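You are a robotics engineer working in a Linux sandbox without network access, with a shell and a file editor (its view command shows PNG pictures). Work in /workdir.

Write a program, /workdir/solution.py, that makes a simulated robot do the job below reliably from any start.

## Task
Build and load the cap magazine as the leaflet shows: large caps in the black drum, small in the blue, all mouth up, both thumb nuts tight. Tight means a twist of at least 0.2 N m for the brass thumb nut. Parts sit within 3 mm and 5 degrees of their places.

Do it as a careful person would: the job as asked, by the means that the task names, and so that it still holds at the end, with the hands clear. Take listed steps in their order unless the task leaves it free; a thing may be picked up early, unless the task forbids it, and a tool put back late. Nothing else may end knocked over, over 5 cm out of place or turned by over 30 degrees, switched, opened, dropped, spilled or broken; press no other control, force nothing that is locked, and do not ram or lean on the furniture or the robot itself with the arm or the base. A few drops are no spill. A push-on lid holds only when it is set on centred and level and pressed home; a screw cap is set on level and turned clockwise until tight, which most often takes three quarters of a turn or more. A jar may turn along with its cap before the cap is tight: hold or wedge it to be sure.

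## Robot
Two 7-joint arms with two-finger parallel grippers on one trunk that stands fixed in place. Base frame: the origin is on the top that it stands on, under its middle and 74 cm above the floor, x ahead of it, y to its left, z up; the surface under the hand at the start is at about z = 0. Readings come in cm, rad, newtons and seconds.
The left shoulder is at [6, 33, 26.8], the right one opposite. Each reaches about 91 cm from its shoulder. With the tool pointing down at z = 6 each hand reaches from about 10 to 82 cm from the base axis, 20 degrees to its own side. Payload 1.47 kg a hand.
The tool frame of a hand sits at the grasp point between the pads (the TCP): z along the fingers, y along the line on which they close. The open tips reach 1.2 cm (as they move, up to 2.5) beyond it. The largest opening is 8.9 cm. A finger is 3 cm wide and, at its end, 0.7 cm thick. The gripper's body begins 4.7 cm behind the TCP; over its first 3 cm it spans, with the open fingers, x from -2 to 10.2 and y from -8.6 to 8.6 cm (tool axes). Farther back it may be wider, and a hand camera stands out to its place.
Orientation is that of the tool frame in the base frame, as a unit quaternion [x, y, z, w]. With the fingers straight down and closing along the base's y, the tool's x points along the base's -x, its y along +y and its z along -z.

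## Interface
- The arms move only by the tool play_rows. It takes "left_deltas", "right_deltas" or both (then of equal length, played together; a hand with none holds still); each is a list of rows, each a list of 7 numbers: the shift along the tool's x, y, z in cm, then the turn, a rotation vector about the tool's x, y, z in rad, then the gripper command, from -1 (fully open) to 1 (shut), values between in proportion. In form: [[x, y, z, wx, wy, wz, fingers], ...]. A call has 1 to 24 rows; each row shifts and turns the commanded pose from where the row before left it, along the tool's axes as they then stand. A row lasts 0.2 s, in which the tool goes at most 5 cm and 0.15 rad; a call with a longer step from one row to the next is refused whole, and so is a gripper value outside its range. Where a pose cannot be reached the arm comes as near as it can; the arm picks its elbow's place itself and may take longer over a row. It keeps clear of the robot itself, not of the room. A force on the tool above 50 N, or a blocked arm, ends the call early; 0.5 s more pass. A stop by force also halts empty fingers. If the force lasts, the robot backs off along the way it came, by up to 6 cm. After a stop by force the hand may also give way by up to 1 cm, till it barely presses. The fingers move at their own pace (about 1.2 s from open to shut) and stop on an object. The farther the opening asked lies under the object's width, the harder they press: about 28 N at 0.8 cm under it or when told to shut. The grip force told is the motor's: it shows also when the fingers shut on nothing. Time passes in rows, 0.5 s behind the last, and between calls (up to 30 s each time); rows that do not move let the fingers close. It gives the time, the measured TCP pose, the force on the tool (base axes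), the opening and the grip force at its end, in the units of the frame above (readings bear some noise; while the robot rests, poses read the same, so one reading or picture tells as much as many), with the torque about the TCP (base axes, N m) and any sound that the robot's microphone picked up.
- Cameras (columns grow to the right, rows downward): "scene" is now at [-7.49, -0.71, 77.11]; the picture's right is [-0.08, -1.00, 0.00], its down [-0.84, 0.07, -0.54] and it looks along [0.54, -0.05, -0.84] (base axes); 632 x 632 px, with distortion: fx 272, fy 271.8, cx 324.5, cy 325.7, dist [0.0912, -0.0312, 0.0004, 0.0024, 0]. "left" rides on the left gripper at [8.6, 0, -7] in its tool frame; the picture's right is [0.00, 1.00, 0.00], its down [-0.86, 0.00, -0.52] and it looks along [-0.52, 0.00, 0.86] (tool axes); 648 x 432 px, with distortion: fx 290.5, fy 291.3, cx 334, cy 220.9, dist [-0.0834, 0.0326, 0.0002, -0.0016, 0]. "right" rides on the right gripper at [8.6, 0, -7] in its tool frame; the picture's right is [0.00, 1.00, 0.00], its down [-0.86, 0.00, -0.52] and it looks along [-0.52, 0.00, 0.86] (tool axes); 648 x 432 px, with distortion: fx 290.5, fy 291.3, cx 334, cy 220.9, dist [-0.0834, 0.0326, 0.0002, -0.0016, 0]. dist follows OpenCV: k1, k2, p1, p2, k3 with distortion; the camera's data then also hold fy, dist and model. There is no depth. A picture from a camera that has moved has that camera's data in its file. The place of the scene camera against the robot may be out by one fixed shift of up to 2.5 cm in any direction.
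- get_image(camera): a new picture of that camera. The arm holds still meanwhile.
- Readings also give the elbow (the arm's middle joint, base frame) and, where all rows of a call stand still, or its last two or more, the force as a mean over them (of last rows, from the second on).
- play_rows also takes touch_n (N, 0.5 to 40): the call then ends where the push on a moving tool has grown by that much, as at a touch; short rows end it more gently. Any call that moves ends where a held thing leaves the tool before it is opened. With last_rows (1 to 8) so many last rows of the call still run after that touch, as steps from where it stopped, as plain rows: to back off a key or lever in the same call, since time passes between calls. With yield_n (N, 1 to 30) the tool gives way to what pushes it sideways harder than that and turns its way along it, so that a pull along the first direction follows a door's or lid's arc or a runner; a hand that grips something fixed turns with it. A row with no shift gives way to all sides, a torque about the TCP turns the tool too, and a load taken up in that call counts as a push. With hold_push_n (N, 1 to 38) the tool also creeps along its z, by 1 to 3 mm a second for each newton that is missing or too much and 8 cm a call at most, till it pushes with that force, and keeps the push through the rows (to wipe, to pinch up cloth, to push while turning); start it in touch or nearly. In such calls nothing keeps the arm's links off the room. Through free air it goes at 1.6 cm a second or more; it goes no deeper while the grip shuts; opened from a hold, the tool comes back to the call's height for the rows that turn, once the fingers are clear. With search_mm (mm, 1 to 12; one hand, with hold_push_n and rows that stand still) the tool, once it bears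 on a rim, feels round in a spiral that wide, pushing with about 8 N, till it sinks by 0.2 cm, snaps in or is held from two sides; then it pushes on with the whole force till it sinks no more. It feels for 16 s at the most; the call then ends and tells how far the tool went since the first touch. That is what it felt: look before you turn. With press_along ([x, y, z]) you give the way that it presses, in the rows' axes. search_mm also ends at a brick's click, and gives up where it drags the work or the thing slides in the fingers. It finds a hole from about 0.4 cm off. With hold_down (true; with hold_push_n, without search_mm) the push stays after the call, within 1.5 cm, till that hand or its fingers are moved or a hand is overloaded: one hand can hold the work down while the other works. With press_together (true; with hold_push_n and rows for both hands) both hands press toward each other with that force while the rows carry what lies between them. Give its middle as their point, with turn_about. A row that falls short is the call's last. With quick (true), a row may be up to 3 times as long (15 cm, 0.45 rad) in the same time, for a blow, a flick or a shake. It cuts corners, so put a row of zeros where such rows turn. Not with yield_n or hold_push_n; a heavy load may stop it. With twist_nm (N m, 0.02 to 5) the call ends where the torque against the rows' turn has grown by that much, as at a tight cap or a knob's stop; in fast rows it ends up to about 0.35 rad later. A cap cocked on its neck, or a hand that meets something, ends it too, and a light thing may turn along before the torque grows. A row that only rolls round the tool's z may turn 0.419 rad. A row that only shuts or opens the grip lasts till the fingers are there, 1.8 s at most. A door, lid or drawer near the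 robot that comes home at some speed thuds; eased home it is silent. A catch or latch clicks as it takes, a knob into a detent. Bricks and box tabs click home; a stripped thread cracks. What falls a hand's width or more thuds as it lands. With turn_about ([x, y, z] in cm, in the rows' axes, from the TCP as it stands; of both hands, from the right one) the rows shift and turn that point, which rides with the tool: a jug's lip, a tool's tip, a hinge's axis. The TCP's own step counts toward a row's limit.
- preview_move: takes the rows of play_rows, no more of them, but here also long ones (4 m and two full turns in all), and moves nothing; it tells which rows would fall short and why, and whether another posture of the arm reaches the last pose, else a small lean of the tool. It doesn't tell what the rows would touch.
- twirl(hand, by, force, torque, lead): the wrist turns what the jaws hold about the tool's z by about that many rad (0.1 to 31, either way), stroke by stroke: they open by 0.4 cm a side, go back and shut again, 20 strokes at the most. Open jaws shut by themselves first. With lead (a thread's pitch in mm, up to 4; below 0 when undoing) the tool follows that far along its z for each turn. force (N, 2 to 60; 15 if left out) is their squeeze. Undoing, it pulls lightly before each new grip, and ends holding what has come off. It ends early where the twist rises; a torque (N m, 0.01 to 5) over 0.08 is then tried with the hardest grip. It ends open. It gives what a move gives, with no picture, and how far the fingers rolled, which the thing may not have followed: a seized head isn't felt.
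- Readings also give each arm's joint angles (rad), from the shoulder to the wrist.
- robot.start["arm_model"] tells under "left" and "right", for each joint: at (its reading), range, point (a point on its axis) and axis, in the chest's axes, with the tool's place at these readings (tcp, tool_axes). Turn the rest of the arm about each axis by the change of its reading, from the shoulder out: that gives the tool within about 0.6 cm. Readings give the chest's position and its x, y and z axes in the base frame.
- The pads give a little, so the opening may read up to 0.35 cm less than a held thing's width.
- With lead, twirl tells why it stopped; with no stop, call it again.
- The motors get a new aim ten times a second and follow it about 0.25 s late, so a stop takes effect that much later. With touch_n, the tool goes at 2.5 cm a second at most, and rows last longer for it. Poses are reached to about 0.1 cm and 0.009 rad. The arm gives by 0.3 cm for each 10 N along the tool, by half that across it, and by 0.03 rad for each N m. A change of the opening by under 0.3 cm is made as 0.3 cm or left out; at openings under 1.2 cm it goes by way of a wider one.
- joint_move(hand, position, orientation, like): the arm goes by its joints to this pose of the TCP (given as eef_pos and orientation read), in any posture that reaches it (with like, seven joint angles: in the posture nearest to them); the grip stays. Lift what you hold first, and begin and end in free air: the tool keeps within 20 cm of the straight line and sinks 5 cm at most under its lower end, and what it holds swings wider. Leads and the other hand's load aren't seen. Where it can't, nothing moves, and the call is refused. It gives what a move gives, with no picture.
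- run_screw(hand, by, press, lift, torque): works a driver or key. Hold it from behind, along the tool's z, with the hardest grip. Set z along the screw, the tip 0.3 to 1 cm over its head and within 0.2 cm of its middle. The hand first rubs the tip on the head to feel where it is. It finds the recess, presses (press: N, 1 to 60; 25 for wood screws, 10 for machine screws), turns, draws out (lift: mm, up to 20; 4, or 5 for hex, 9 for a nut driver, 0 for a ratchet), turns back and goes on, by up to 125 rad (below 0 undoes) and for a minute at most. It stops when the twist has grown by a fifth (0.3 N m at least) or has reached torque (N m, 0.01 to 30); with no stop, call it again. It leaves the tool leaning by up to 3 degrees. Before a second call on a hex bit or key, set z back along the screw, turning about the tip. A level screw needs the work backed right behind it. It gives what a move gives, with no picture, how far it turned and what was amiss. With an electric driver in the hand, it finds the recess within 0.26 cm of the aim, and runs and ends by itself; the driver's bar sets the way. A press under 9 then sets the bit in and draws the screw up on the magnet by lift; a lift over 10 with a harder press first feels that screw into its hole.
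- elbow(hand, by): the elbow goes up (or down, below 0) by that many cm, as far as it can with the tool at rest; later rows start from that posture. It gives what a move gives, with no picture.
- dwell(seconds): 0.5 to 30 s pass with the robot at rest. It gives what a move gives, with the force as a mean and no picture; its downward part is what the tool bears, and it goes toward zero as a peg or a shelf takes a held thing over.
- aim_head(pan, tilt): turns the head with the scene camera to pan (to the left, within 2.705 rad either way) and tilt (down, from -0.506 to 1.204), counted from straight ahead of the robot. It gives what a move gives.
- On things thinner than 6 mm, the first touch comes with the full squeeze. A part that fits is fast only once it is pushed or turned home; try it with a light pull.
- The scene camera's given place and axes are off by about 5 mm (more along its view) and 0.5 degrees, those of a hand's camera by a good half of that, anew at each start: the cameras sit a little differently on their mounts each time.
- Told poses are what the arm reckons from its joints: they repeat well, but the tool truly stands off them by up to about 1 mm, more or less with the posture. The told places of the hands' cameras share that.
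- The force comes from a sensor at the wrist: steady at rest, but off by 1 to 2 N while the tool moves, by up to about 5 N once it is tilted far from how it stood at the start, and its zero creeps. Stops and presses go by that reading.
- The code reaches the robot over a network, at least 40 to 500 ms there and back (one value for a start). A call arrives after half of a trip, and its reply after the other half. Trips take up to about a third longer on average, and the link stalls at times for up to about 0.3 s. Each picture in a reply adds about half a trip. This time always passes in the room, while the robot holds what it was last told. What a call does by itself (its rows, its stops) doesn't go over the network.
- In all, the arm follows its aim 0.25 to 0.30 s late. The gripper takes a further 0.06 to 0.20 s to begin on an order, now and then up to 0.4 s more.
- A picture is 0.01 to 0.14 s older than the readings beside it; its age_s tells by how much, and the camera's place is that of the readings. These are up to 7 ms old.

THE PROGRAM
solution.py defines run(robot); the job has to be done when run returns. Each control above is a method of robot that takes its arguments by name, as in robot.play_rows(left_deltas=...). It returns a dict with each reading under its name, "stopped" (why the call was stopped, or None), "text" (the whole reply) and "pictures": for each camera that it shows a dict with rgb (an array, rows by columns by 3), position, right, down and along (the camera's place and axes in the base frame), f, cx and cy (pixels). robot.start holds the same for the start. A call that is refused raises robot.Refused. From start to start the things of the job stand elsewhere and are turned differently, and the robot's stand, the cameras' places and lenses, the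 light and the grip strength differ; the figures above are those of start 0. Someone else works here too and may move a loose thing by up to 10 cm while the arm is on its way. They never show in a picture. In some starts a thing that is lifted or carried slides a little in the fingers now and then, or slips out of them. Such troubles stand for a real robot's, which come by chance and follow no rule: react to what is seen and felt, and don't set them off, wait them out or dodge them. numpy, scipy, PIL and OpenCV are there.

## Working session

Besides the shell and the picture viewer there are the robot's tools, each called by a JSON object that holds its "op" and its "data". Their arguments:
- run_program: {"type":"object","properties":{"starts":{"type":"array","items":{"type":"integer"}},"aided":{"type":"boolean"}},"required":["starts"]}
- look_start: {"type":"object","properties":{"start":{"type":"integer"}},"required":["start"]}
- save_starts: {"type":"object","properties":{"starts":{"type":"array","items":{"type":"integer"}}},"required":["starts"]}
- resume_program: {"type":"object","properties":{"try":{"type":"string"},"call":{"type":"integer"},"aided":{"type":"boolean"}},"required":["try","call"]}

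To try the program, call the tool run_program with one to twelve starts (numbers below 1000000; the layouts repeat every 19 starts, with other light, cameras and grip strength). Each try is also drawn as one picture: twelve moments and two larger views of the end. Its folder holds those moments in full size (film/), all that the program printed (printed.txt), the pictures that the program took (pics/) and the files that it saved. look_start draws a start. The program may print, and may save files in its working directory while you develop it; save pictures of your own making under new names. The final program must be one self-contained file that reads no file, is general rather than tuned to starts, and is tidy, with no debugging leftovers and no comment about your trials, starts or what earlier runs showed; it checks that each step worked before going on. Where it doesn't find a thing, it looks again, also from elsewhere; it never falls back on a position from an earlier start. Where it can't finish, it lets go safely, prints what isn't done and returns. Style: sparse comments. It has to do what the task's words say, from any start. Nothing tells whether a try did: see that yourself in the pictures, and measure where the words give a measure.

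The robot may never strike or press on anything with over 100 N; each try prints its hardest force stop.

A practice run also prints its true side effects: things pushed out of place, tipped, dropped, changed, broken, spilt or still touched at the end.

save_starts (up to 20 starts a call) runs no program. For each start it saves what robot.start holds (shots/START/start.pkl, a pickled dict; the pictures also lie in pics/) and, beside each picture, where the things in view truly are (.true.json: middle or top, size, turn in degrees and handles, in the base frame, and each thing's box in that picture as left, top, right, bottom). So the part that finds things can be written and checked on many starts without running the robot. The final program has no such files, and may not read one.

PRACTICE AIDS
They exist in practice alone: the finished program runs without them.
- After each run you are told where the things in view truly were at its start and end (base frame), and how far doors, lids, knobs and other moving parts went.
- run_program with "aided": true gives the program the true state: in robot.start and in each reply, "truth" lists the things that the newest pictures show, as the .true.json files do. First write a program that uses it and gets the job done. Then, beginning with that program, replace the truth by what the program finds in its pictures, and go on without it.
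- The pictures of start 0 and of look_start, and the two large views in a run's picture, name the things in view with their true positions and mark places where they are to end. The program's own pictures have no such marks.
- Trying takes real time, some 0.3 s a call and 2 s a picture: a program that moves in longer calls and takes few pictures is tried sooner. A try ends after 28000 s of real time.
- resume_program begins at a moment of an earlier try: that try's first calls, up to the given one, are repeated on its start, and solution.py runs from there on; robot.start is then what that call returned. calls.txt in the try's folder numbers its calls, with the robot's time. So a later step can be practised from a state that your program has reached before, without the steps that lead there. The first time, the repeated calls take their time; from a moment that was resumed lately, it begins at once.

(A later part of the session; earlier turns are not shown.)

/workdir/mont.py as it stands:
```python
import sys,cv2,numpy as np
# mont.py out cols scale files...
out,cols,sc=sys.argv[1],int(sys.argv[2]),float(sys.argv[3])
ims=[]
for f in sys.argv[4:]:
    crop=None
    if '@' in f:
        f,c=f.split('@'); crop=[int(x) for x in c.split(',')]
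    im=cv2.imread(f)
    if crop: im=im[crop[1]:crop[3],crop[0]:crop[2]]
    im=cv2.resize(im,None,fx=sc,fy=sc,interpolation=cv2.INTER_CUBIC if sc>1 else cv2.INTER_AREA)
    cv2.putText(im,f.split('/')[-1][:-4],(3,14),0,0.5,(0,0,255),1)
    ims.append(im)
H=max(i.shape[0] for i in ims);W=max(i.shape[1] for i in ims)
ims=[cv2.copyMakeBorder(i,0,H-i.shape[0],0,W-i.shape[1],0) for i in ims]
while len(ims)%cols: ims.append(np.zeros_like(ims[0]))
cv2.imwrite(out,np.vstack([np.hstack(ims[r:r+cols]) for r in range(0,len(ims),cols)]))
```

View /workdir/tmp/a.png

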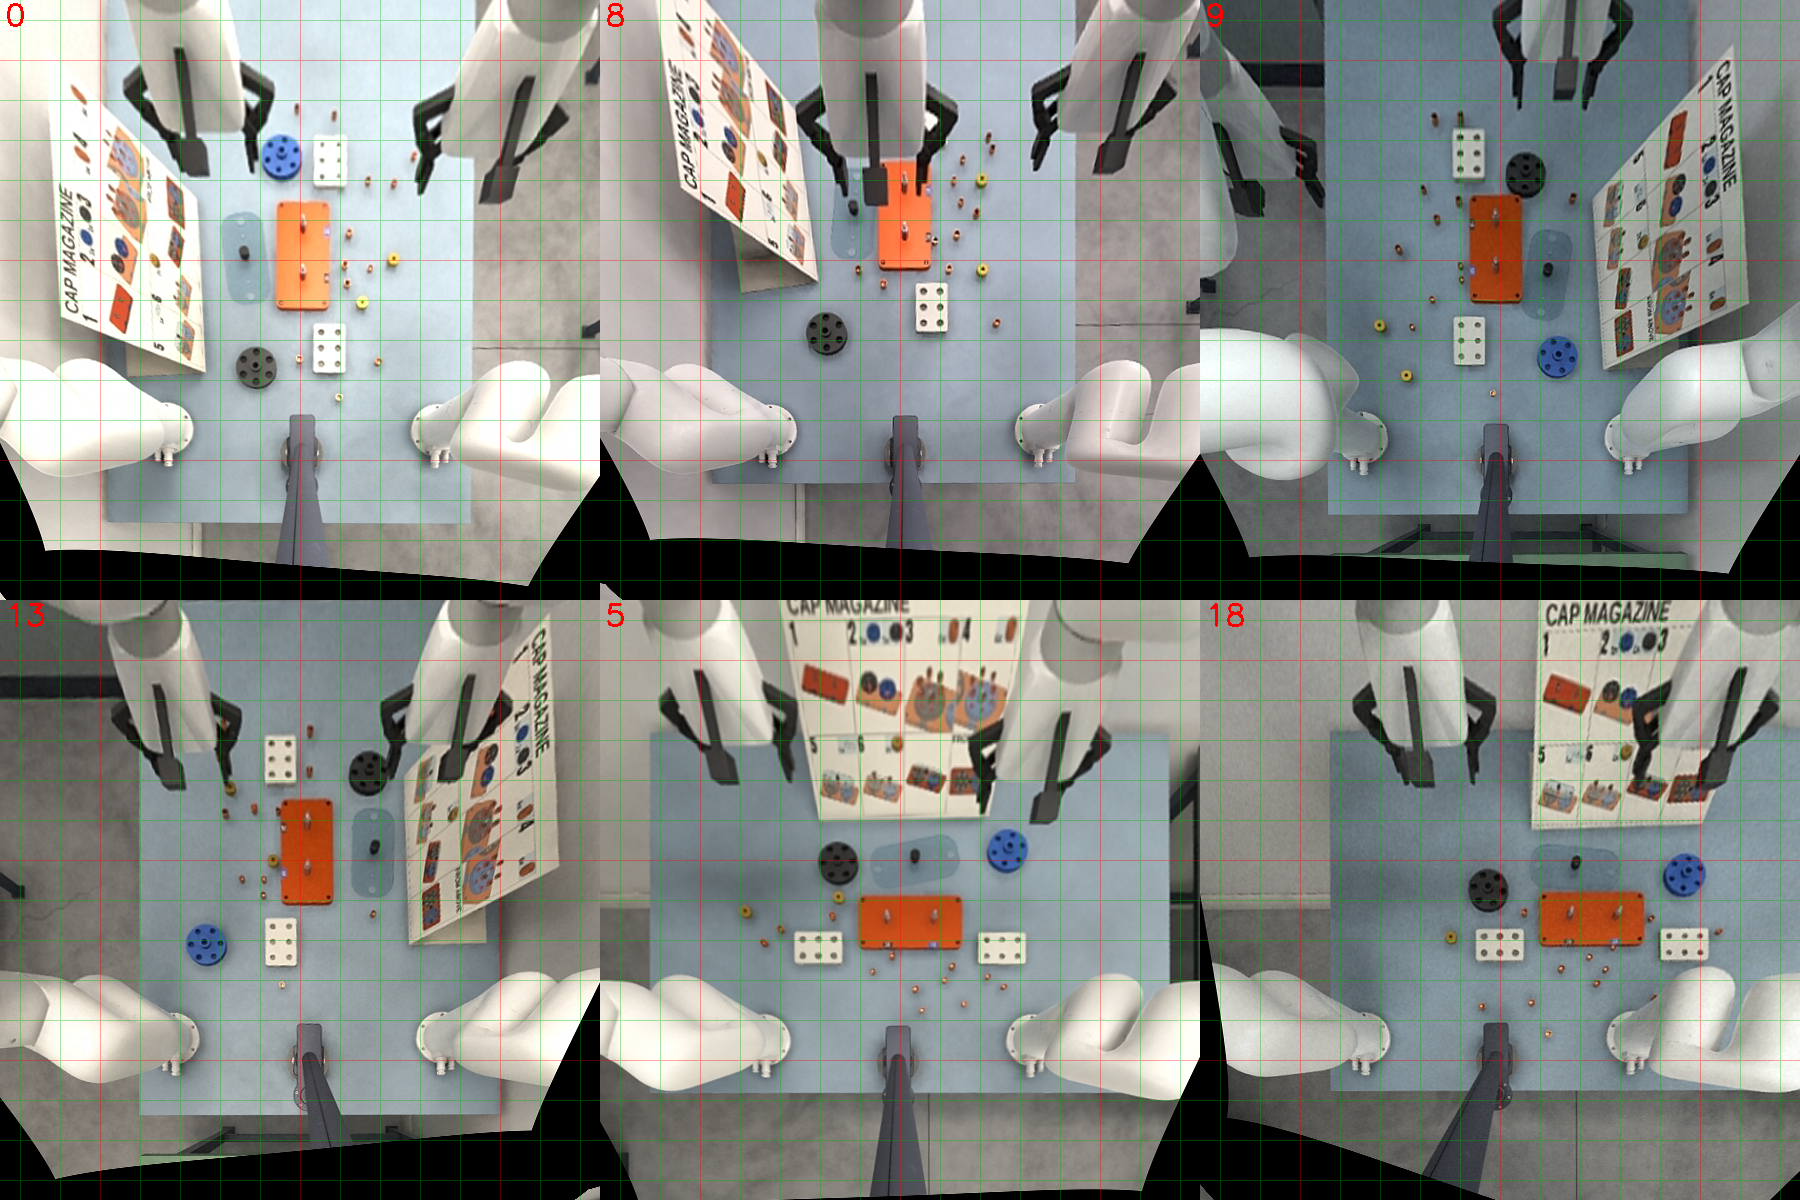

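```bash
cd /workdir
python3 - <<'EOF'
import pickle,numpy as np
from scipy.spatial.transform import Rotation as Rot
np.set_printoptions(precision=3,suppress=True,linewidth=150)
for s in (0,7):
  d=pickle.load(open(f'shots/{s}/start.pkl','rb'))
  for h in ('left','right'):
    m=d['arm_model'][h]; R=np.eye(3);t=np.zeros(3); P=[];A=[]
    for a,p,q in zip(np.array(m['axis']),np.array(m['point']),m['at']):
        P.append(R@p+t);A.append(R@a)
        Rj=Rot.from_rotvec(-q*a/np.linalg.norm(a)).as_matrix(); t=R@(p-Rj@p)+t; R=R@Rj
    print(s,h); print(np.c_[P,A]); print(R@m['tcp']+t,(R@np.array(m['tool_axes']).T).T.ravel())
EOF
grep -n "^move" runs/003_start5/printed.txt | sed -n '40,46p' | cut -c1-200
```

```text
0 left
[[ 6.    33.     0.     0.     0.    -1.   ]
 [ 6.    33.     0.    -0.     1.     0.   ]
 [ 6.    33.004 29.299  0.    -0.    -1.   ]
 [11.252 32.998 29.3    0.     1.     0.   ]
 [ 3.497 32.998 63.543 -0.    -0.    -1.   ]
 [ 3.497 32.998 63.543  0.     1.     0.   ]
 [-4.109 32.997 73.243 -0.     0.    -1.   ]]
[-4.107 32.998 88.223] [-1.  0.  0. -0. -1. -0.  0. -0.  1.]
0 right
[[  6.    -33.      0.      0.      0.      1.   ]
 [  6.    -33.      0.      0.      1.      0.   ]
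 [  5.999 -33.003  29.298  -0.      0.      1.   ]
 [ 11.246 -33.005  29.302   0.      1.     -0.   ]
 [  3.492 -32.995  63.549  -0.      0.      1.   ]
 [  3.492 -32.995  63.549   0.      1.     -0.   ]
 [ -4.115 -33.002  73.246  -0.     -0.      1.   ]]
[ -4.127 -33.004  88.226] [-1.  0. -0. -0. -1. -0. -0. -0.  1.]
7 left
[[ 6.    33.     0.     0.     0.    -1.   ]
 [ 6.    33.     0.    -0.     1.     0.   ]
 [ 6.006 32.997 29.305 -0.    -0.    -1.   ]
 [11.256 32.996 29.305  0.     1.    -0.   ]
 [ 3.513 32.996 63.558  0.    -0.    -1.   ]
 [ 3.513 32.996 63.558  0.     1.    -0.   ]
 [-4.082 32.996 73.259 -0.    -0.    -1.   ]]
[-4.083 32.995 88.239] [-1.  0.  0. -0. -1.  0.  0.  0.  1.]
7 right
[[  6.    -33.      0.      0.      0.      1.   ]
 [  6.    -33.      0.     -0.      1.      0.   ]
 [  5.997 -33.001  29.299  -0.     -0.      1.   ]
 [ 11.246 -32.998  29.301  -0.      1.      0.   ]
 [  3.487 -33.003  63.557  -0.     -0.      1.   ]
 [  3.487 -33.003  63.557  -0.      1.      0.   ]
 [ -4.108 -33.     73.261  -0.     -0.      1.   ]]
[ -4.11  -32.996  88.241] [-1. -0. -0.  0. -1. -0. -0. -0.  1.]
75:move left [33.12 -2.5  15.64] err [-0.01  0.03  0.04] [ 0.002 -0.006 -0.004] None t 54.6 w 8.87 F [-0.1, -0.1, 0.1] [2.114, 0.031, -1.199, 2.244, 0.03, 0.883, -2.248]
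77:move left [40.13 -2.5  15.83] err [-0.01 -0.03  0.03] [ 0.004 -0.001 -0.001] None t 56.4 w 8.87 F [-0.1, -0.2, -0.1] [1.337, 0.634, -0.887, 1.599, 0.677, 1.637, -2.836]
79:move left [37.23 -2.73 16.18] err [-0.04  0.03  0.07] [ 0.    -0.004  0.002] None t 58.8 w 8.87 F [-0.2, 0.0, -0.2] [0.705, 0.318, 0.161, 1.798, -0.033, 1.328, -3.06]
81:move left [37.   -2.34 18.13] err [ 0.   -0.    0.09] [-0.    -0.002  0.005] None t 61.0 w 8.87 F [0.0, 0.0, 0.1] [-0.161, 1.157, 1.709, 1.765, -1.115, 1.916, -3.06]
83:move left [37.    2.42 17.36] err [-0.04  0.02  0.04] [ 0.003 -0.003  0.002] None t 62.7 w 8.87 F [-0.1, 0.0, 0.1] [-0.553, 1.386, 1.899, 2.145, -1.236, 1.742, -3.058]
85:move left [36.76 -2.72 16.18] err [0.13 4.53 1.07] [-0.254  0.112  0.731] None t 63.9 w 8.87 F [-0.1, 0.3, 0.2] [-0.274, 1.862, 2.164, 2.103, -1.553, 2.255, -3.063]
87:move left [33.78 -2.51 13.82] err [3.11 4.36 3.42] [-0.355  0.367  1.443] None t 64.7 w 8.87 F [-0.1, 0.4, 0.3] [-0.274, 1.861, 2.162, 2.103, -1.553, 2.257, -3.061]
```

```bash
cd /workdir; cat > kin0.py <<'EOF'
import numpy as np
from scipy.spatial.transform import Rotation as Rot
SH={'left':np.array([6,33,26.8]),'right':np.array([6,-33,26.8])}
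def unit(v): return v/np.linalg.norm(v,axis=-1,keepdims=True)
def dot(a,b): return (a*b).sum(-1)
def down(yaw=0,tilt=0):
    return Rot.from_euler('z',yaw).as_matrix()@Rot.from_euler('y',-tilt).as_matrix()@np.diag([-1.,1,-1])
def ik(h,p,R):
    p=np.asarray(p,float); z=R[...,2]; S=SH[h]; up=np.array([0,0,1.])
    L1,L2=np.hypot(5.25,29.3),np.hypot(7.75,34.25)
    F=p-24.7*z-S
    e=unit(np.cross(np.cross(up,p-S),-z))
    for _ in range(8):
        W=F-7.6*e; d=np.linalg.norm(W,axis=-1)
        out=unit(W*[1,1,0]); el=np.arctan2(dot(W,out),W[...,2])
        a1=el-np.arccos(np.clip((L1*L1+d*d-L2*L2)/(2*L1*d),-1,1))
        a2=el+np.arccos(np.clip((L2*L2+d*d-L1*L1)/(2*L2*d),-1,1))
        q2=a1-np.arctan2(5.25,29.3); a5=a2+np.arctan2(7.75,34.25)
        f=out*np.sin(a5)[...,None]+up*np.cos(a5)[...,None]
        side=np.cross(up,out); n=unit(np.cross(f,z)); n=n*np.sign(dot(n,side))[...,None]
        e=np.cross(z,n)
    ang=lambda a,b,ax: np.arctan2(dot(np.cross(a,b),ax),dot(a,b))
    s=-1 if h=='left' else 1
    q=np.stack([s*np.arctan2(out[...,1],out[...,0]),q2,0*q2,a5-q2,s*ang(side,n,f),ang(f,z,n),s*ang(e,R[...,0],z)],-1)
    E=S+L1*(out*np.sin(a1)[...,None]+up*np.cos(a1)[...,None])
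    return q,L1+L2-d,E,W+S
if __name__=='__main__':
    np.set_printoptions(precision=3,suppress=True)
    print(ik('left',[37.26,11.99,33.76],down())); print(ik('right',[33.23,-20.75,35.08],down()))
    for t in (0,.3,.5,.6,.7,.8,.9,1): print(t,ik('left',np.array([83.1,1.7,1])-2*down(2.76,-t)[:,2],down(2.76,-t))[:2])
    for t in (0,.3,.5,.7): print(t,ik('right',np.array([2.6,-24.5,1])-2*down(1.95-3.14,t)[:,2],down(1.95-3.14,-t))[:2])
EOF
python3 kin0.py
cat > solution.py <<'EOF'
import numpy as np, cv2, pickle, time
EOF
sed '/^if __name__/,$d' kin0.py >> solution.py
cat >> solution.py <<'EOF'
def pose(st,h):
    return np.array(st[h+'_eef_pos'],float), Rot.from_quat(st[h+'_orientation']).as_matrix()
class B:
    def __init__(s,r):
        s.r=r; s.st=r.start; s.g={'left':-1,'right':-1}; s.n=0
        s.cmd={h:pose(r.start,h) for h in s.g}
    def rows(s,h,p,R,step=4):
        p0,R0=s.cmd[h]; p=np.array(p,float)
        w=Rot.from_matrix(R0.T@R).as_rotvec()
        n=int(max(1,np.ceil(np.linalg.norm(p-p0)/step),np.ceil(np.linalg.norm(w)/0.14)))
        rows=[];Rc=R0
        for i in range(n):
            rows.append([float(x) for x in list(Rc.T@(p-p0)/n)+list(w/n)+[s.g[h]]])
            Rc=Rc@Rot.from_rotvec(w/n).as_matrix()
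        return rows
    def rep(s,tag,h,p,R,t):
        pm,Rm=pose(s.st,h); q,_,E,_=ik(h,p,R)
        print(tag,h,np.round(p,1),'err',np.round(pm-p,2),np.round(Rot.from_matrix(Rm@R.T).as_rotvec(),3),s.st['stopped'],'t',s.st['time_s'],'real %.1f'%(time.time()-t),'dq',np.round(s.st[h+'_joint angles']-q,2),'dE',np.round(s.st[h+'_elbow']-E))
    def move(s,h,p,R,step=4,hold=0,**kw):
        rows=s.rows(h,p,R,step)+[[0,0,0,0,0,0,s.g[h]]]*hold; t=time.time()
        for i in range(0,len(rows),24):
            s.st=s.r.play_rows(**{h+'_deltas':rows[i:i+24]},**kw)
        s.cmd[h]=(np.array(p,float),R)
        if s.st['stopped']: s.cmd[h]=pose(s.st,h)
        s.rep('move',h,p,R,t)
    def jm(s,h,p,R,like=True):
        t=time.time()
        try:
            kw=dict(like=[float(x) for x in ik(h,p,R)[0]]) if like else {}
            s.st=s.r.joint_move(hand=h,position=[float(x) for x in p],orientation=[float(x) for x in Rot.from_matrix(R).as_quat()],**kw)
            s.cmd[h]=(np.array(p,float),R); s.rep('jm',h,p,R,t); return True
        except s.r.Refused as e: print('refused',h,p,e,time.time()-t)
    def pv(s,h,p,R):
        t=time.time(); r=s.r.preview_move(**{h+'_deltas':s.rows(h,p,R)[:24]}); print('pv',h,p,r['text'],'%.1f'%(time.time()-t),[k for k in r])
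    def pic(s,c):
        r=s.r.get_image(camera=c); r['st']=s.st
        pickle.dump(r,open(f'p{s.n:02d}.pkl','wb')); s.n+=1
        return r
def run(robot):
    b=B(robot); L,Rr='left','right'
    b.jm(Rr,[35,-45,25],down(-2)); print(b.st['text'][-600:])
    b.move(Rr,[35,-45,25],down(-2))
    b.jm(L,[35,5,14],down(1.5))
    for p,y in [((20,0,12),.5),((35,5,12),1.5),((45,25,12),3),((35,5,12),1.5),((18,-15,12),0),((35,-5,12),2),((35,40,12),4),((35,5,12),1.5)]:
        b.move(L,p,down(y))
    b.jm(L,[35,5,12],down(1.5))
    b.jm(L,[30,0,12],down(0))
    b.jm(L,[30,0,12],down(4.5))
    for p,y in [((7.6,8.4),2.2),((0.5,12.3),2.2),((9.9,-17.7),3),((2.6,-24.5),3),((6.7,-12.3),3.14),((10.8,22.3),2)]:
        for h,sg in ((L,1),(Rr,-1)):
            b.jm(L,[35,45,25],down(2)) if h==Rr else b.jm(Rr,[35,-45,25],down(-2))
            b.jm(h,[25,5*sg,12],down(2.6*sg))
            R=down(3.14*sg)
            b.pv(h,[p[0],p[1],12],R)
            if b.jm(h,[p[0],p[1],12],R):
                b.pv(h,[p[0],p[1],3.5],R)
                b.jm(h,[25,5*sg,12],down(2.6*sg))
    b.g[L]=.5; b.jm(L,[40,2,22],down(3.14)); b.move(L,[40,2,22],down(3.14),hold=4)
    for p in ([40,-16,14],[40,-16,26]):
        b.jm(Rr,p,down(-1.57,-.9)); b.pic(Rr)
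    b.jm(L,[40,2,22],down(1.57)); b.pic(Rr)
    b.jm(Rr,[40,-16,14],down(-1.57,-.9)); b.pic(Rr)
    b.jm(Rr,[35,-45,25],down(-2))
    b.jm(L,[25,10,16],down(3.3,.5)); b.pic(L)
    b.jm(L,[12,15,16],down(4.2,.3)); b.pic(L)
EOF
```

```text
(array([ 0.592, -0.345, -0.   ,  2.073, -0.   ,  1.414, -2.55 ]), np.float64(21.222185109250518), array([ 1.871, 35.775, 56.148]), array([30.952, 16.229, 58.46 ]))
(array([ 0.423, -0.605, -0.   ,  2.23 ,  0.   ,  1.517, -2.719]), np.float64(25.09400733423775), array([ -5.27, -38.07,  53.88]), array([ 26.299, -23.868,  59.78 ]))
0 (array([ 0.386,  1.382,  0.   ,  0.4  , -0.   ,  1.36 ,  0.004]), np.float64(-10.734019691032842))
0.3 (array([ 0.386,  1.431,  0.   ,  0.4  , -0.002,  1.011,  0.005]), np.float64(-3.22510333265501))
0.5 (array([ 0.386,  1.311,  0.   ,  0.727, -0.004,  0.604,  0.007]), np.float64(0.8586090046973425))
0.6 (array([ 0.386,  1.22 ,  0.   ,  0.959, -0.007,  0.363,  0.01 ]), np.float64(2.497508851891915))
0.7 (array([ 0.385,  1.187,  0.   ,  1.091, -0.014,  0.163,  0.016]), np.float64(3.8137996167121386))
0.8 (array([ 0.323,  1.2  ,  0.   ,  1.118,  1.058,  0.049, -1.099]), np.float64(4.111337220409375))
0.9 (array([ 0.393,  1.205,  0.   ,  1.22 ,  0.048, -0.184, -0.04 ]), np.float64(5.343611741185811))
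1 (array([ 0.39 ,  1.244,  0.   ,  1.234,  0.02 , -0.336, -0.015]), np.float64(5.521666769342012))
0 (array([ 1.951, -2.273, -0.   ,  3.541, -0.   ,  1.873, -0.   ]), np.float64(63.08603332760288))
0.3 (array([ 1.951, -0.812, -0.   ,  3.283,  0.   ,  0.371, -0.001]), np.float64(54.98088052438514))
0.5 (array([ 1.951, -2.001, -0.   ,  3.541,  0.   ,  1.101, -0.   ]), np.float64(59.77920520456192))
0.7 (array([ 0.756, -1.21 , -0.   ,  3.541,  0.992,  0.798, -1.915]), np.float64(63.88912882707409))
```

{"op": "run_program", "data": {"starts": [5]}}

```text
start 5: the program ran to its end; ended at 158 s after 89 calls; force stops 0; side effects: none; picture: runs/005_start5/film.png
truly, at the start (base frame, cm): black drum middle [49.6, 14.7, 1.3], turned 93.0 degrees; large weld cap middle [36.3, 16.1, 1.0], turned 28.0 degrees; large weld cap middle [33.0, 28.7, 1.0], turned -63.0 degrees; large weld cap middle [26.5, 1.4, 1.0], turned -176.0 degrees; large weld cap middle [29.7, 32.8, 1.0], turned 15.0 degrees; large weld cap middle [23.9, -13.2, 1.0], turned 81.0 degrees; large weld cap middle [18.3, -4.2, 1.0], turned -144.0 degrees; blue drum middle [52.7, -27.1, 1.3], turned 104.0 degrees; small weld cap middle [22.8, 6.2, 0.8], turned 137.0 degrees; small weld cap middle [21.5, -22.1, 0.8], turned -112.0 degrees; small weld cap middle [19.0, -26.0, 0.8], turned 160.0 degrees; clear cover middle [50.5, -4.1, 1.6], turned -79.0 degrees; brass thumb nut middle [37.3, 37.3, 0.9], turned -74.0 degrees; brass thumb nut middle [40.8, 14.6, 0.9], turned -137.0 degrees; large cap holder middle [28.5, 19.5, 0.8], turned -90.0 degrees; small cap holder middle [28.5, -25.5, 0.7], turned -90.0 degrees
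truly, at the end (base frame, cm): black drum middle [49.6, 14.7, 1.3], turned 93.0 degrees; large weld cap middle [36.3, 16.1, 1.0], turned 28.0 degrees; large weld cap middle [26.5, 1.4, 1.0], turned -176.0 degrees; large weld cap middle [23.9, -13.2, 1.0], turned 81.0 degrees; large weld cap middle [18.3, -4.2, 1.0], turned -144.0 degrees; blue drum middle [52.7, -27.1, 1.3], turned 104.0 degrees; small weld cap middle [22.8, 6.2, 0.8], turned 137.0 degrees; small weld cap middle [14.8, -16.2, 0.8], turned -42.0 degrees; small weld cap middle [20.6, -11.4, 0.8], turned 52.0 degrees; small weld cap middle [21.5, -22.1, 0.8], turned -112.0 degrees; small weld cap middle [19.0, -26.0, 0.8], turned 160.0 degrees; small weld cap middle [13.3, -5.9, 0.8], turned 20.0 degrees; clear cover middle [50.5, -4.1, 1.6], turned -79.0 degrees; brass thumb nut middle [40.8, 14.6, 0.9], turned -137.0 degrees; large cap holder middle [28.5, 19.5, 0.8], turned -90.0 degrees; small cap holder middle [28.5, -25.5, 0.7], turned -90.0 degrees
, 22.3, 12] left hand would fall short: row 6 (row 6: the arm would meet the robot's body; short by 1.6 cm and 0.035 rad; no clear posture reaches the last pose from here; it does with the tool turned by [0.524, 0.0, 0.0] rad about the base axes) 0.5 ['stopped', 'text', 'left hand would fall short', 'pictures']
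refused left [10.8, 22.3, 12] it found no way there; nothing moved 0.2559826374053955
jm left [35 45 25] err [-0.05  0.06  0.02] [-0.005 -0.004 -0.   ] None t 132.5 real 2.5 dq [-0.   -0.   -0.    0.    0.   -0.   -0.01] dE [-0.  0. -0.]
jm right [25 -5 12] err [-0.01  0.03 -0.02] [-0.001  0.002 -0.001] None t 135.5 real 2.7 dq [ 0.01  0.   -0.01  0.   -0.    0.    0.  ] dE [ 0.  0. -0.]
pv right [10.8, 22.3, 12] right hand would fall short: row 7, 8 (row 7: the arm would meet the other arm; short by 3.2 cm and 0.052 rad; no clear posture reaches the last pose from here; it does with the tool turned by [0.367, 0.367, 0.0] rad about the base axes) 1.4 ['stopped', 'text', 'right hand would fall short', 'pictures']
refused right [10.8, 22.3, 12] it found no way there; nothing moved 0.23561716079711914
jm left [40  2 22] err [-0.02 -0.01 -0.06] [ 0.004  0.004 -0.   ] None t 139.0 real 2.6 dq [-0.13  0.    0.13 -0.    0.    0.   -0.  ] dE [ 0. -0. -0.]
move left [40  2 22] err [ 0.   -0.03 -0.05] [ 0.002  0.002 -0.   ] None t 141.5 real 1.9 dq [-0.13  0.    0.13 -0.    0.    0.   -0.  ] dE [ 0. -0. -0.]
jm right [ 40 -16  14] err [ 0.03 -0.01 -0.02] [-0.004  0.001  0.001] None t 145.5 real 2.9 dq [ 0.03  0.   -0.03 -0.   -0.   -0.    0.  ] dE [ 0. -0.  0.]
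jm right [ 40 -16  26] err [ 0.05 -0.01 -0.04] [-0.004 -0.003  0.002] None t 146.7 real 1.2 dq [-0.02 -0.    0.02 -0.    0.    0.   -0.01] dE [-0.  0. -0.]
jm left [40  2 22] err [0.   0.   0.04] [ 0.001 -0.004 -0.001] None t 149.4 real 2.6 dq [-0.14 -0.    0.14  0.    0.   -0.   -0.  ] dE [-0. -0. -0.]
jm right [ 40 -16  14] err [ 0.01  0.01 -0.01] [ 0.    -0.002 -0.   ] None t 150.6 real 1.2 dq [-0.02  0.    0.02 -0.    0.    0.   -0.  ] dE [0. 0. 0.]
jm right [ 35 -45  25] err [ 0.01 -0.05  0.05] [ 0.002 -0.003  0.003] None t 152.8 real 1.5 dq [-0.01 -0.    0.   -0.    0.   -0.   -0.01] dE [0. 0. 0.]
jm left [25 10 16] err [-0.03  0.01 -0.01] [ 0.001 -0.001 -0.002] None t 155.2 real 1.5 dq [-0.02  0.    0.02  0.    0.    0.   -0.  ] dE [-0. -0.  0.]
jm left [12 15 16] err [-0.02 -0.01  0.05] [ 0.001 -0.004 -0.   ] None t 157.6 real 2.5 dq [-0.13 -0.03 -0.05  0.02 -0.03  0.05 -0.13] dE [-3. -1. -1.]
```

```bash
cd /workdir; grep -v -E "^jm (left|right) \[(35 45 25| 35 -45  25|25  5 12|25 -5 12)\]" runs/005_start5/printed.txt | sed -E "s/\['stopped.*//; s/err \[[^]]*\] \[[^]]*\]//; s/ +/ /g" | cut -c1-260 | sed -n '8,58p'; P=runs/005_start5/pics; python3 mont.py tmp/a.png 3 1 $(ls $P/*.png | tail -6)
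```

```text
right_ft_force: [0.1, 0.3, 0.4]
right_wrist_torque: [-0.05, 0.03, 0.0]
right_width: 8.87
right_gripper_force: 0.1
right_joint angles: [-0.391, -0.557, -0.003, 2.487, 0.003, 1.211, -1.536]
right_elbow: [-4.21, -28.8, 54.51]
chest position: [-0.0, 0.01, 26.8]
chest axes: [[1.0, -0.0001, 0.0], [0.0001, 1.0, 0.0], [0.0, 0.0, 1.0]]
head pan, tilt: [0.033, 1.072]
move right [ 35 -45 25] None t 3.2 real 1.0 dq [ 0. -0. -0. 0. 0. -0. -0.] dE [-0. -0. 0.]
jm left [35 5 14] None t 6.1 real 2.7 dq [-0.06 0. 0.07 -0. 0. 0. -0. ] dE [-0. -0. 0.]
move left [20 0 12] None t 8.3 real 3.1 dq [-0.21 -0.01 0.22 0. 0.06 -0. -0.04] dE [-1. -0. -0.]
move left [35 5 12] None t 10.5 real 2.3 dq [-0.09 0. 0.08 -0. 0. -0. -0.01] dE [-0. -0. -0.]
move left [45 25 12] None t 13.2 real 2.7 dq [ 0.13 0. -0.13 -0. -0.01 0. 0.01] dE [ 0. 0. -0.]
move left [35 5 12] None t 16.0 real 3.4 dq [-0.11 0. 0.12 -0.01 0.01 0.01 -0.01] dE [-0. -0. -0.]
move left [ 18 -15 12] None t 18.8 real 2.4 dq [-0.3 0.01 0.32 -0. -0.1 0.01 0.07] dE [ 2. 0. -0.]
move left [35 -5 12] None t 22.4 real 4.0 dq [-0.03 0. 0.03 0. -0. 0. 0. ] dE [ 0. 0. -0.]
move left [35 40 12] None t 26.2 real 3.9 dq [ 0.38 -0.04 -0.41 -0. -0.25 0.02 0.19] dE [-1. 5. -0.]
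move left [35 5 12] None t 30.6 real 4.6 dq [ 0.27 -0. -0.27 0. -0.02 -0. 0.01] dE [ 0. 0. -0.]
jm left [35 5 12] None t 31.7 real 1.0 dq [ 0.02 -0. -0.02 0. 0. -0. -0. ] dE [ 0. -0. 0.]
jm left [30 0 12] None t 34.0 real 3.1 dq [-0.06 0. 0.05 -0. 0.01 0. -0. ] dE [ 0. -0. 0.]
jm left [30 0 12] None t 39.8 real 5.6 dq [-0.22 0. 0.22 -0. 0.01 0. -0.01] dE [-0. -0. 0.]
pv left [7.6, 8.4, 12] every row is in reach 0.2 
jm left [ 7.6 8.4 12. ] None t 45.4 real 1.7 dq [-0.04 -0.01 0.06 0. 0.04 -0. -0.02] dE [-1. 0. -0.]
pv left [7.6, 8.4, 3.5] every row is in reach 0.9 
pv right [7.6, 8.4, 12] every row is in reach 1.0 
jm right [ 7.6 8.4 12. ] None t 55.4 real 2.0 dq [-0.11 0. 0.11 -0. 0. 0. -0. ] dE [-0. 0. 0.]
pv right [7.6, 8.4, 3.5] every row is in reach 0.2 
pv left [0.5, 12.3, 12] every row is in reach 0.2 
jm left [ 0.5 12.3 12. ] None t 65.8 real 2.5 dq [-0.05 -0. 0.05 0. 0.05 -0. -0.04] dE [-1. 0. -0.]
pv left [0.5, 12.3, 3.5] every row is in reach 0.9 
pv right [0.5, 12.3, 12] every row is in reach 0.3 
jm right [ 0.5 12.3 12. ] None t 76.4 real 1.8 dq [ 0.03 -0. -0.03 0. 0. -0.01 -0. ] dE [-0. -0. 0.]
pv right [0.5, 12.3, 3.5] every row is in reach 1.2 
pv left [9.9, -17.7, 12] left hand would fall short: row 7 (row 7: the arm would meet the other arm; short by 3.8 cm and 0.07 rad; no clear posture reaches the last pose from here; it does with the tool turned by [-0.262, 0.0, 0.0] rad about the base axes) 0.6
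refused left [9.9, -17.7, 12] it found no way there; nothing moved 0.24359989166259766
pv right [9.9, -17.7, 12] every row is in reach 0.5 
refused right [9.9, -17.7, 12] it found no way there; nothing moved 0.25248050689697266
pv left [2.6, -24.5, 12] left hand would fall short: row 7, 8, 9, 10 (row 7: the arm would meet the other arm; short by 2.2 cm and 0.035 rad; no clear posture reaches the last pose from here) 0.6 
refused left [2.6, -24.5, 12] it found no way there; nothing moved 0.22397589683532715
pv right [2.6, -24.5, 12] right hand would fall short: row 6, 7, 8 (row 6: the arm would meet the robot's body; short by 1.1 cm and 0.017 rad; no clear posture reaches the last pose from here) 0.5 
refused right [2.6, -24.5, 12] it found no way there; nothing moved 0.2353529930114746
pv left [6.7, -12.3, 12] every row is in reach 0.2 
jm left [ 6.7 -12.3 12. ] None t 111.3 real 2.0 dq [-0.18 0. 0.18 -0. -0.02 0. 0.02] dE [0. 0. 0.]
pv left [6.7, -12.3, 3.5] every row is in reach 0.2 
pv right [6.7, -12.3, 12] every row is in reach 1.0 
jm right [ 6.7 -12.3 12. ] None t 121.4 real 2.0 dq [-0.04 0. 0.05 -0. 0.05 0. -0.03] dE [-1. 0. 0.]
pv right [6.7, -12.3, 3.5] every row is in reach 0.2 
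pv left [10.8, 22.3, 12] left hand would fall short: row 6 (row 6: the arm would meet the robot's body; short by 1.6 cm and 0.035 rad; no clear posture reaches the last pose from here; it does with the tool turned by [0.524, 0.0, 0.0] rad about the base axes) 
refused left [10.8, 22.3, 12] it found no way there; nothing moved 0.2559826374053955
pv right [10.8, 22.3, 12] right hand would fall short: row 7, 8 (row 7: the arm would meet the other arm; short by 3.2 cm and 0.052 rad; no clear posture reaches the last pose from here; it does with the tool turned by [0.367, 0.367, 0.0] rad about the base ax
```

View /workdir/tmp/a.png

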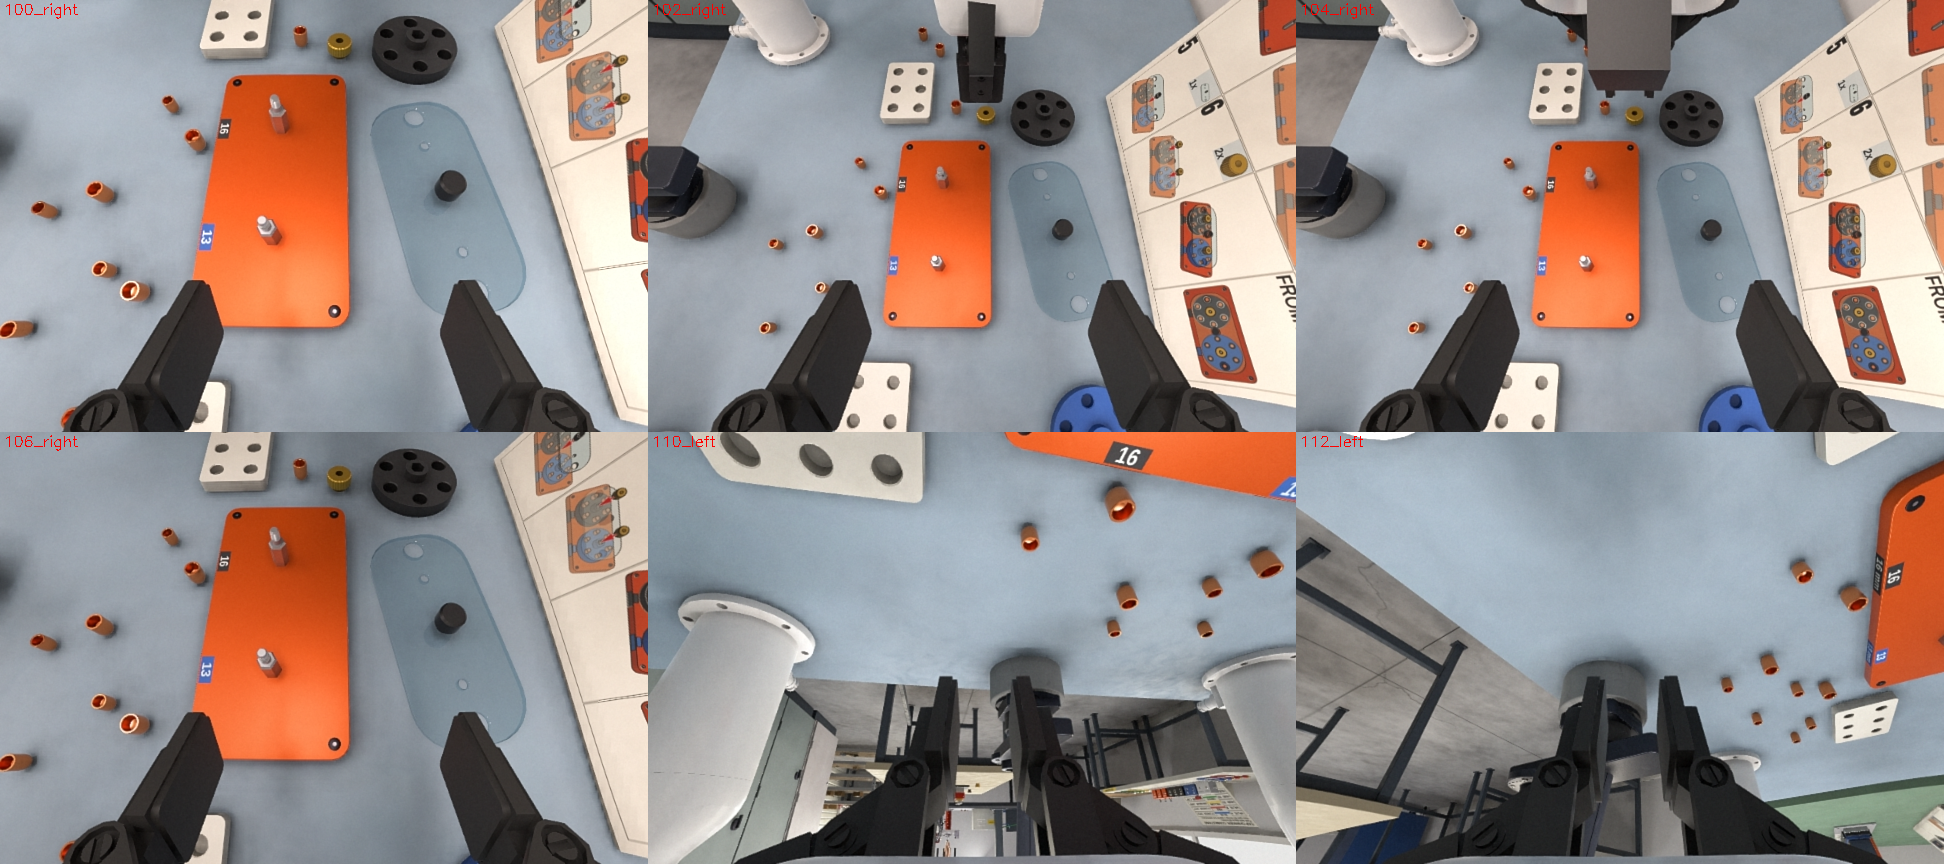

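```bash
cd /workdir
cat > exp_head.py <<'EOF'
import numpy as np, cv2, pickle, time
EOF
sed '/^if __name__/,$d' kin0.py >> exp_head.py
cat >> exp_head.py <<'EOF'
def pose(st,h):
    return np.array(st[h+'_eef_pos'],float), Rot.from_quat(st[h+'_orientation']).as_matrix()
class B:
    def __init__(s,r):
        s.r=r; s.st=r.start; s.g={'left':-1,'right':-1}
    def rep(s,tag,h,full=False):
        st=s.st
        print(tag,h,st[h+'_eef_pos'],'t',st['time_s'],'w',st[h+'_width'],'gf',st[h+'_gripper_force'],'F',st[h+'_ft_force'],'T',st[h+'_wrist_torque'],st['stopped'] or '',{k:v for k,v in st.items() if not k.startswith(('left_','right_','chest','head','time_s','text','pictures','truth','stopped'))} or '')
        if full: print(st['text'][:400],'...',st['text'][-400:])
    def play(s,h,rows,**kw):
        for i in range(0,len(rows),24):
            s.st=s.r.play_rows(**{h+'_deltas':[[float(x) for x in r] for r in rows[i:i+24]]},**kw)
            if s.st['stopped']: break
    def move(s,h,p,R,step=4,tag='move',**kw):
        p0,R0=pose(s.st,h); p=np.array(p,float)
        w=Rot.from_matrix(R0.T@R).as_rotvec()
        n=int(max(1,np.ceil(np.linalg.norm(p-p0)/step),np.ceil(np.linalg.norm(w)/0.14)))
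        rows=[];Rc=R0
        for i in range(n):
            rows.append(list(Rc.T@(p-p0)/n)+list(w/n)+[s.g[h]]); Rc=Rc@Rot.from_rotvec(w/n).as_matrix()
        s.play(h,rows,**kw); s.rep(tag,h)
    def dz(s,h,d,step=3,tag='dz',**kw):
        p,R=pose(s.st,h); s.move(h,p+[0,0,d],R,step,tag,**kw)
    def grip(s,h,w):
        s.g[h]=float(np.clip(1-(w+.04)/4.44,-1,1)); s.play(h,[[0]*6+[s.g[h]]]); s.rep('grip',h)
    def jm(s,h,p,R):
        try:
            s.st=s.r.joint_move(hand=h,position=[float(x) for x in p],orientation=[float(x) for x in Rot.from_matrix(R).as_quat()],like=[float(x) for x in ik(h,p,R)[0]]); return True
        except s.r.Refused as e: print('refused',h,p,e)
    def pic(s,c):
        r=s.r.get_image(camera=c)
        return r
    def truth(s,c,near):
        for t in s.pic(c).get('truth',[]):
            if np.hypot(t['centre'][0]-near[0],t['centre'][1]-near[1])<5.5: print('   truth',t['name'],t['centre'],t['yaw'],t['tilt'],t['foot_top_z'])
EOF
cp exp_head.py solution.py; cat >> solution.py <<'EOF'
def run(robot):
    b=B(robot); L,Rr='left','right'
    b.grip(L,2.2)
    b.jm(L,[40,4,24],down(3.14)); b.jm(Rr,[40,-16,27],down(1.0,.6)); b.jm(Rr,[38,-14,29],down(1.0,1.1)); b.pic(Rr)
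    b.jm(L,[40,4,24],down(2.57)); b.pic(Rr)
    b.jm(L,[40,4,24],down(4.14)); b.pic(Rr)
    b.jm(Rr,[35,-45,25],down(-2))
    b.grip(L,8.9)
    b.jm(L,[25,12,22],down(3.6,.9)); b.pic(L)
    b.jm(L,[8,14,26],down(4.3,.8)); b.pic(L)
    def tr(h,p,y,zg,w,q,y2,zq,drop):
        b.jm(h,[p[0],p[1],11],down(y)); b.grip(h,w+1.2)
        b.move(h,[p[0],p[1],zg+4],down(y)); b.pic(h)
        b.move(h,[p[0],p[1],zg],down(y),touch_n=4)
        b.grip(h,w-.9); b.dz(h,3); b.pic(h)
        b.dz(h,5.5)
        b.jm(h,[q[0],q[1],zg+8.5],down(y2))
        b.move(h,[q[0],q[1],zq],down(y2)); b.move(h,[q[0],q[1],zq],down(y2)); b.truth(h,q)
        b.dz(h,-drop,step=.4,tag='INSERT',touch_n=6)
    def rel(h,w,q):
        b.grip(h,w+.8); b.dz(h,5); b.truth(h,q); b.dz(h,2)
    tr(L,(49.6,14.7),1.57,4.05,2.6,(35,2.6),1.57-np.radians(3),4.05+6.1,5.2); rel(L,2.6,(35,2.6))
    tr(L,(26.5,1.4),3.14,3.8,1.6,(35,-1.0),1.57,3.8+3.6,2.4); rel(L,1.6,(35,0))
    b.jm(L,[35,45,25],down(2))
    tr(Rr,(52.7,-27.1),-1.57,4.05,2.6,(35,-8.6),-1.57-np.radians(14),4.05+6.1,5.2); rel(Rr,2.6,(35,-8.6))
    tr(Rr,(21.5,-22.1),-2.5,3.7,1.3,(35,-12.2),-1.57,3.7+3.6,2.4); rel(Rr,1.3,(35,-11))
    b.jm(Rr,[35,-45,25],down(-2))
    tr(L,(50.5,-4.1),np.radians(11),4.2,2.4,(35,-3),0,4.2+6.2,2.8); rel(L,2.4,(35,-3))
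    tr(L,(40.8,14.6),1.57,3.5,2.7,(35,2.6),1.57,3.5+6.3,1.6)
    for i in range(3):
        b.st=robot.twirl(hand=L,by=31,force=15,torque=.3,lead=1.25); b.rep('twirl',L,True)
        print(b.st['left_orientation'],b.st['left_joint angles'])
        b.truth(L,(35,2.6))
        if b.st['stopped']: break
    b.dz(L,5); b.truth(L,(35,2.6))
EOF
```

```text
(no output)
```

{"op": "run_program", "data": {"starts": [5], "aided": true}}

```text
start 5: the program ran to its end; ended at 307 s after 129 calls; force stops 0; side effects: none; picture: runs/006_start5/film.png
truly, at the start (base frame, cm): black drum middle [49.6, 14.7, 1.3], turned 93.0 degrees; large weld cap middle [36.3, 16.1, 1.0], turned 28.0 degrees; large weld cap middle [33.0, 28.7, 1.0], turned -63.0 degrees; large weld cap middle [26.5, 1.4, 1.0], turned -176.0 degrees; large weld cap middle [29.7, 32.8, 1.0], turned 15.0 degrees; large weld cap middle [23.9, -13.2, 1.0], turned 81.0 degrees; large weld cap middle [18.3, -4.2, 1.0], turned -144.0 degrees; blue drum middle [52.7, -27.1, 1.3], turned 104.0 degrees; small weld cap middle [22.8, 6.2, 0.8], turned 137.0 degrees; small weld cap middle [21.5, -22.1, 0.8], turned -112.0 degrees; small weld cap middle [19.0, -26.0, 0.8], turned 160.0 degrees; clear cover middle [50.5, -4.1, 1.6], turned -79.0 degrees; brass thumb nut middle [37.3, 37.3, 0.9], turned -74.0 degrees; brass thumb nut middle [40.8, 14.6, 0.9], turned -137.0 degrees; large cap holder middle [28.5, 19.5, 0.8], turned -90.0 degrees; small cap holder middle [28.5, -25.5, 0.7], turned -90.0 degrees
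truly, at the end (base frame, cm): black drum middle [50.0, 14.6, 1.3], turned 88.0 degrees; large weld cap middle [36.3, 16.1, 1.0], turned 28.0 degrees; large weld cap middle [33.0, 28.7, 1.0], turned -63.0 degrees; large weld cap middle [35.1, -0.9, 2.4], turned 94.0 degrees; large weld cap middle [29.7, 32.8, 1.0], turned 15.0 degrees; large weld cap middle [23.9, -13.2, 1.0], turned 81.0 degrees; large weld cap middle [18.3, -4.2, 1.0], turned -144.0 degrees; blue drum middle [53.0, -27.0, 1.3], turned 110.0 degrees; small weld cap middle [22.8, 6.2, 0.8], turned 137.0 degrees; small weld cap middle [20.6, -11.4, 0.8], turned 52.0 degrees; small weld cap middle [19.0, -26.0, 0.8], turned 160.0 degrees; small weld cap middle [13.3, -5.9, 0.8], turned 20.0 degrees; clear cover middle [35.0, -3.0, 5.6], turned -90.0 degrees; brass thumb nut middle [37.3, 37.3, 0.9], turned -74.0 degrees; brass thumb nut middle [35.0, 2.6, 5.5], turned -160.0 degrees; large cap holder middle [28.5, 19.5, 0.8], turned -90.0 degrees
.3, 0.2] T [-0.05, -0.03, 0.01]  {'fingers rolled': 15.708, 'strokes': 6}
time_s: 271.3
left_eef_pos: [34.93, 2.59, 8.28]
left_orientation: [0.177, 0.984, 0.004, 0.0]
left_ft_force: [-0.3, 0.3, 0.2]
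left_mean force: [-0.36, 0.44, 0.3]
left_wrist_torque: [-0.05, -0.03, 0.01]
left_width: 4.15
left_gripper_force: 0.2
left_joint angles: [0.262, 0.096, 0.548, 2.41, -0.093, 0.658, -2.616]
left_elbow: [12.3, 28.49, 55.51]
right_eef_pos: [35.01, -45.03, 25.03]
right_orientation ...  0.5]
right_mean force: [-0.65, 0.4, 0.56]
right_wrist_torque: [-0.03, -0.12, 0.0]
right_width: 2.21
right_gripper_force: 0.0
right_joint angles: [-0.387, -0.557, -0.002, 2.485, -0.005, 1.211, -1.532]
right_elbow: [-4.18, -28.79, 54.39]
chest position: [-0.0, 0.01, 26.8]
chest axes: [[1.0, 0.0, 0.0], [0.0, 1.0, 0.0], [0.0, 0.0, 1.0]]
head pan, tilt: [0.033, 1.072]
fingers rolled: 15.708
strokes: 6
[0.177, 0.984, 0.004, 0.0] [0.262, 0.096, 0.548, 2.41, -0.093, 0.658, -2.616]
   truth large weld cap [35.1, -0.9, 2.4] 94.0 0 [1.4, 3.4]
   truth brass thumb nut [35.0, 2.6, 5.5] 112.0 0 [4.6, 6.4]
twirl left [34.98, 2.54, 8.21] t 305.9 w 4.15 gf 0.1 F [-0.4, -0.1, -0.1] T [0.01, -0.04, -0.01] the twist at the wrist rose to the torque asked for {'fingers rolled': 4.73, 'strokes': 4}
time_s: 305.9
left_eef_pos: [34.98, 2.54, 8.21]
left_orientation: [0.793, -0.609, -0.008, -0.001]
left_ft_force: [-0.4, -0.1, -0.1]
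left_mean force: [-0.38, 0.08, -0.05]
left_wrist_torque: [0.01, -0.04, -0.01]
left_width: 4.15
left_gripper_force: 0.1
left_joint angles: [0.058, 0.124, 0.75, 2.396, -0.138, 0.674, -0.398]
left_elbow: [13.21, 28.99, 55.38]
right_eef_pos: [35.01, -45.03, 25.03]
right_o ... : [-0.04, -0.12, -0.01]
right_width: 2.21
right_gripper_force: 0.1
right_joint angles: [-0.387, -0.557, -0.002, 2.485, -0.005, 1.211, -1.532]
right_elbow: [-4.18, -28.79, 54.39]
chest position: [-0.0, 0.01, 26.8]
chest axes: [[1.0, 0.0, 0.0], [0.0, 1.0, 0.0], [0.0, 0.0, 1.0]]
head pan, tilt: [0.033, 1.072]
fingers rolled: 4.73
strokes: 4
stopped: the twist at the wrist rose to the torque asked for
[0.793, -0.609, -0.008, -0.001] [0.058, 0.124, 0.75, 2.396, -0.138, 0.674, -0.398]
   truth large weld cap [35.1, -0.9, 2.4] 94.0 0 [1.4, 3.4]
   truth brass thumb nut [35.0, 2.6, 5.5] -160.0 0 [4.6, 6.4]
dz left [34.89, 2.56, 13.17] t 306.9 w 1.84 gf 0.0 F [-0.2, 0.6, -0.2] T [-0.08, -0.01, 0.0]  {"left joints allow a turn about the tool's z of": [2.443, -3.491]}
   truth large weld cap [35.1, -0.9, 2.4] 94.0 0 [1.4, 3.4]
```

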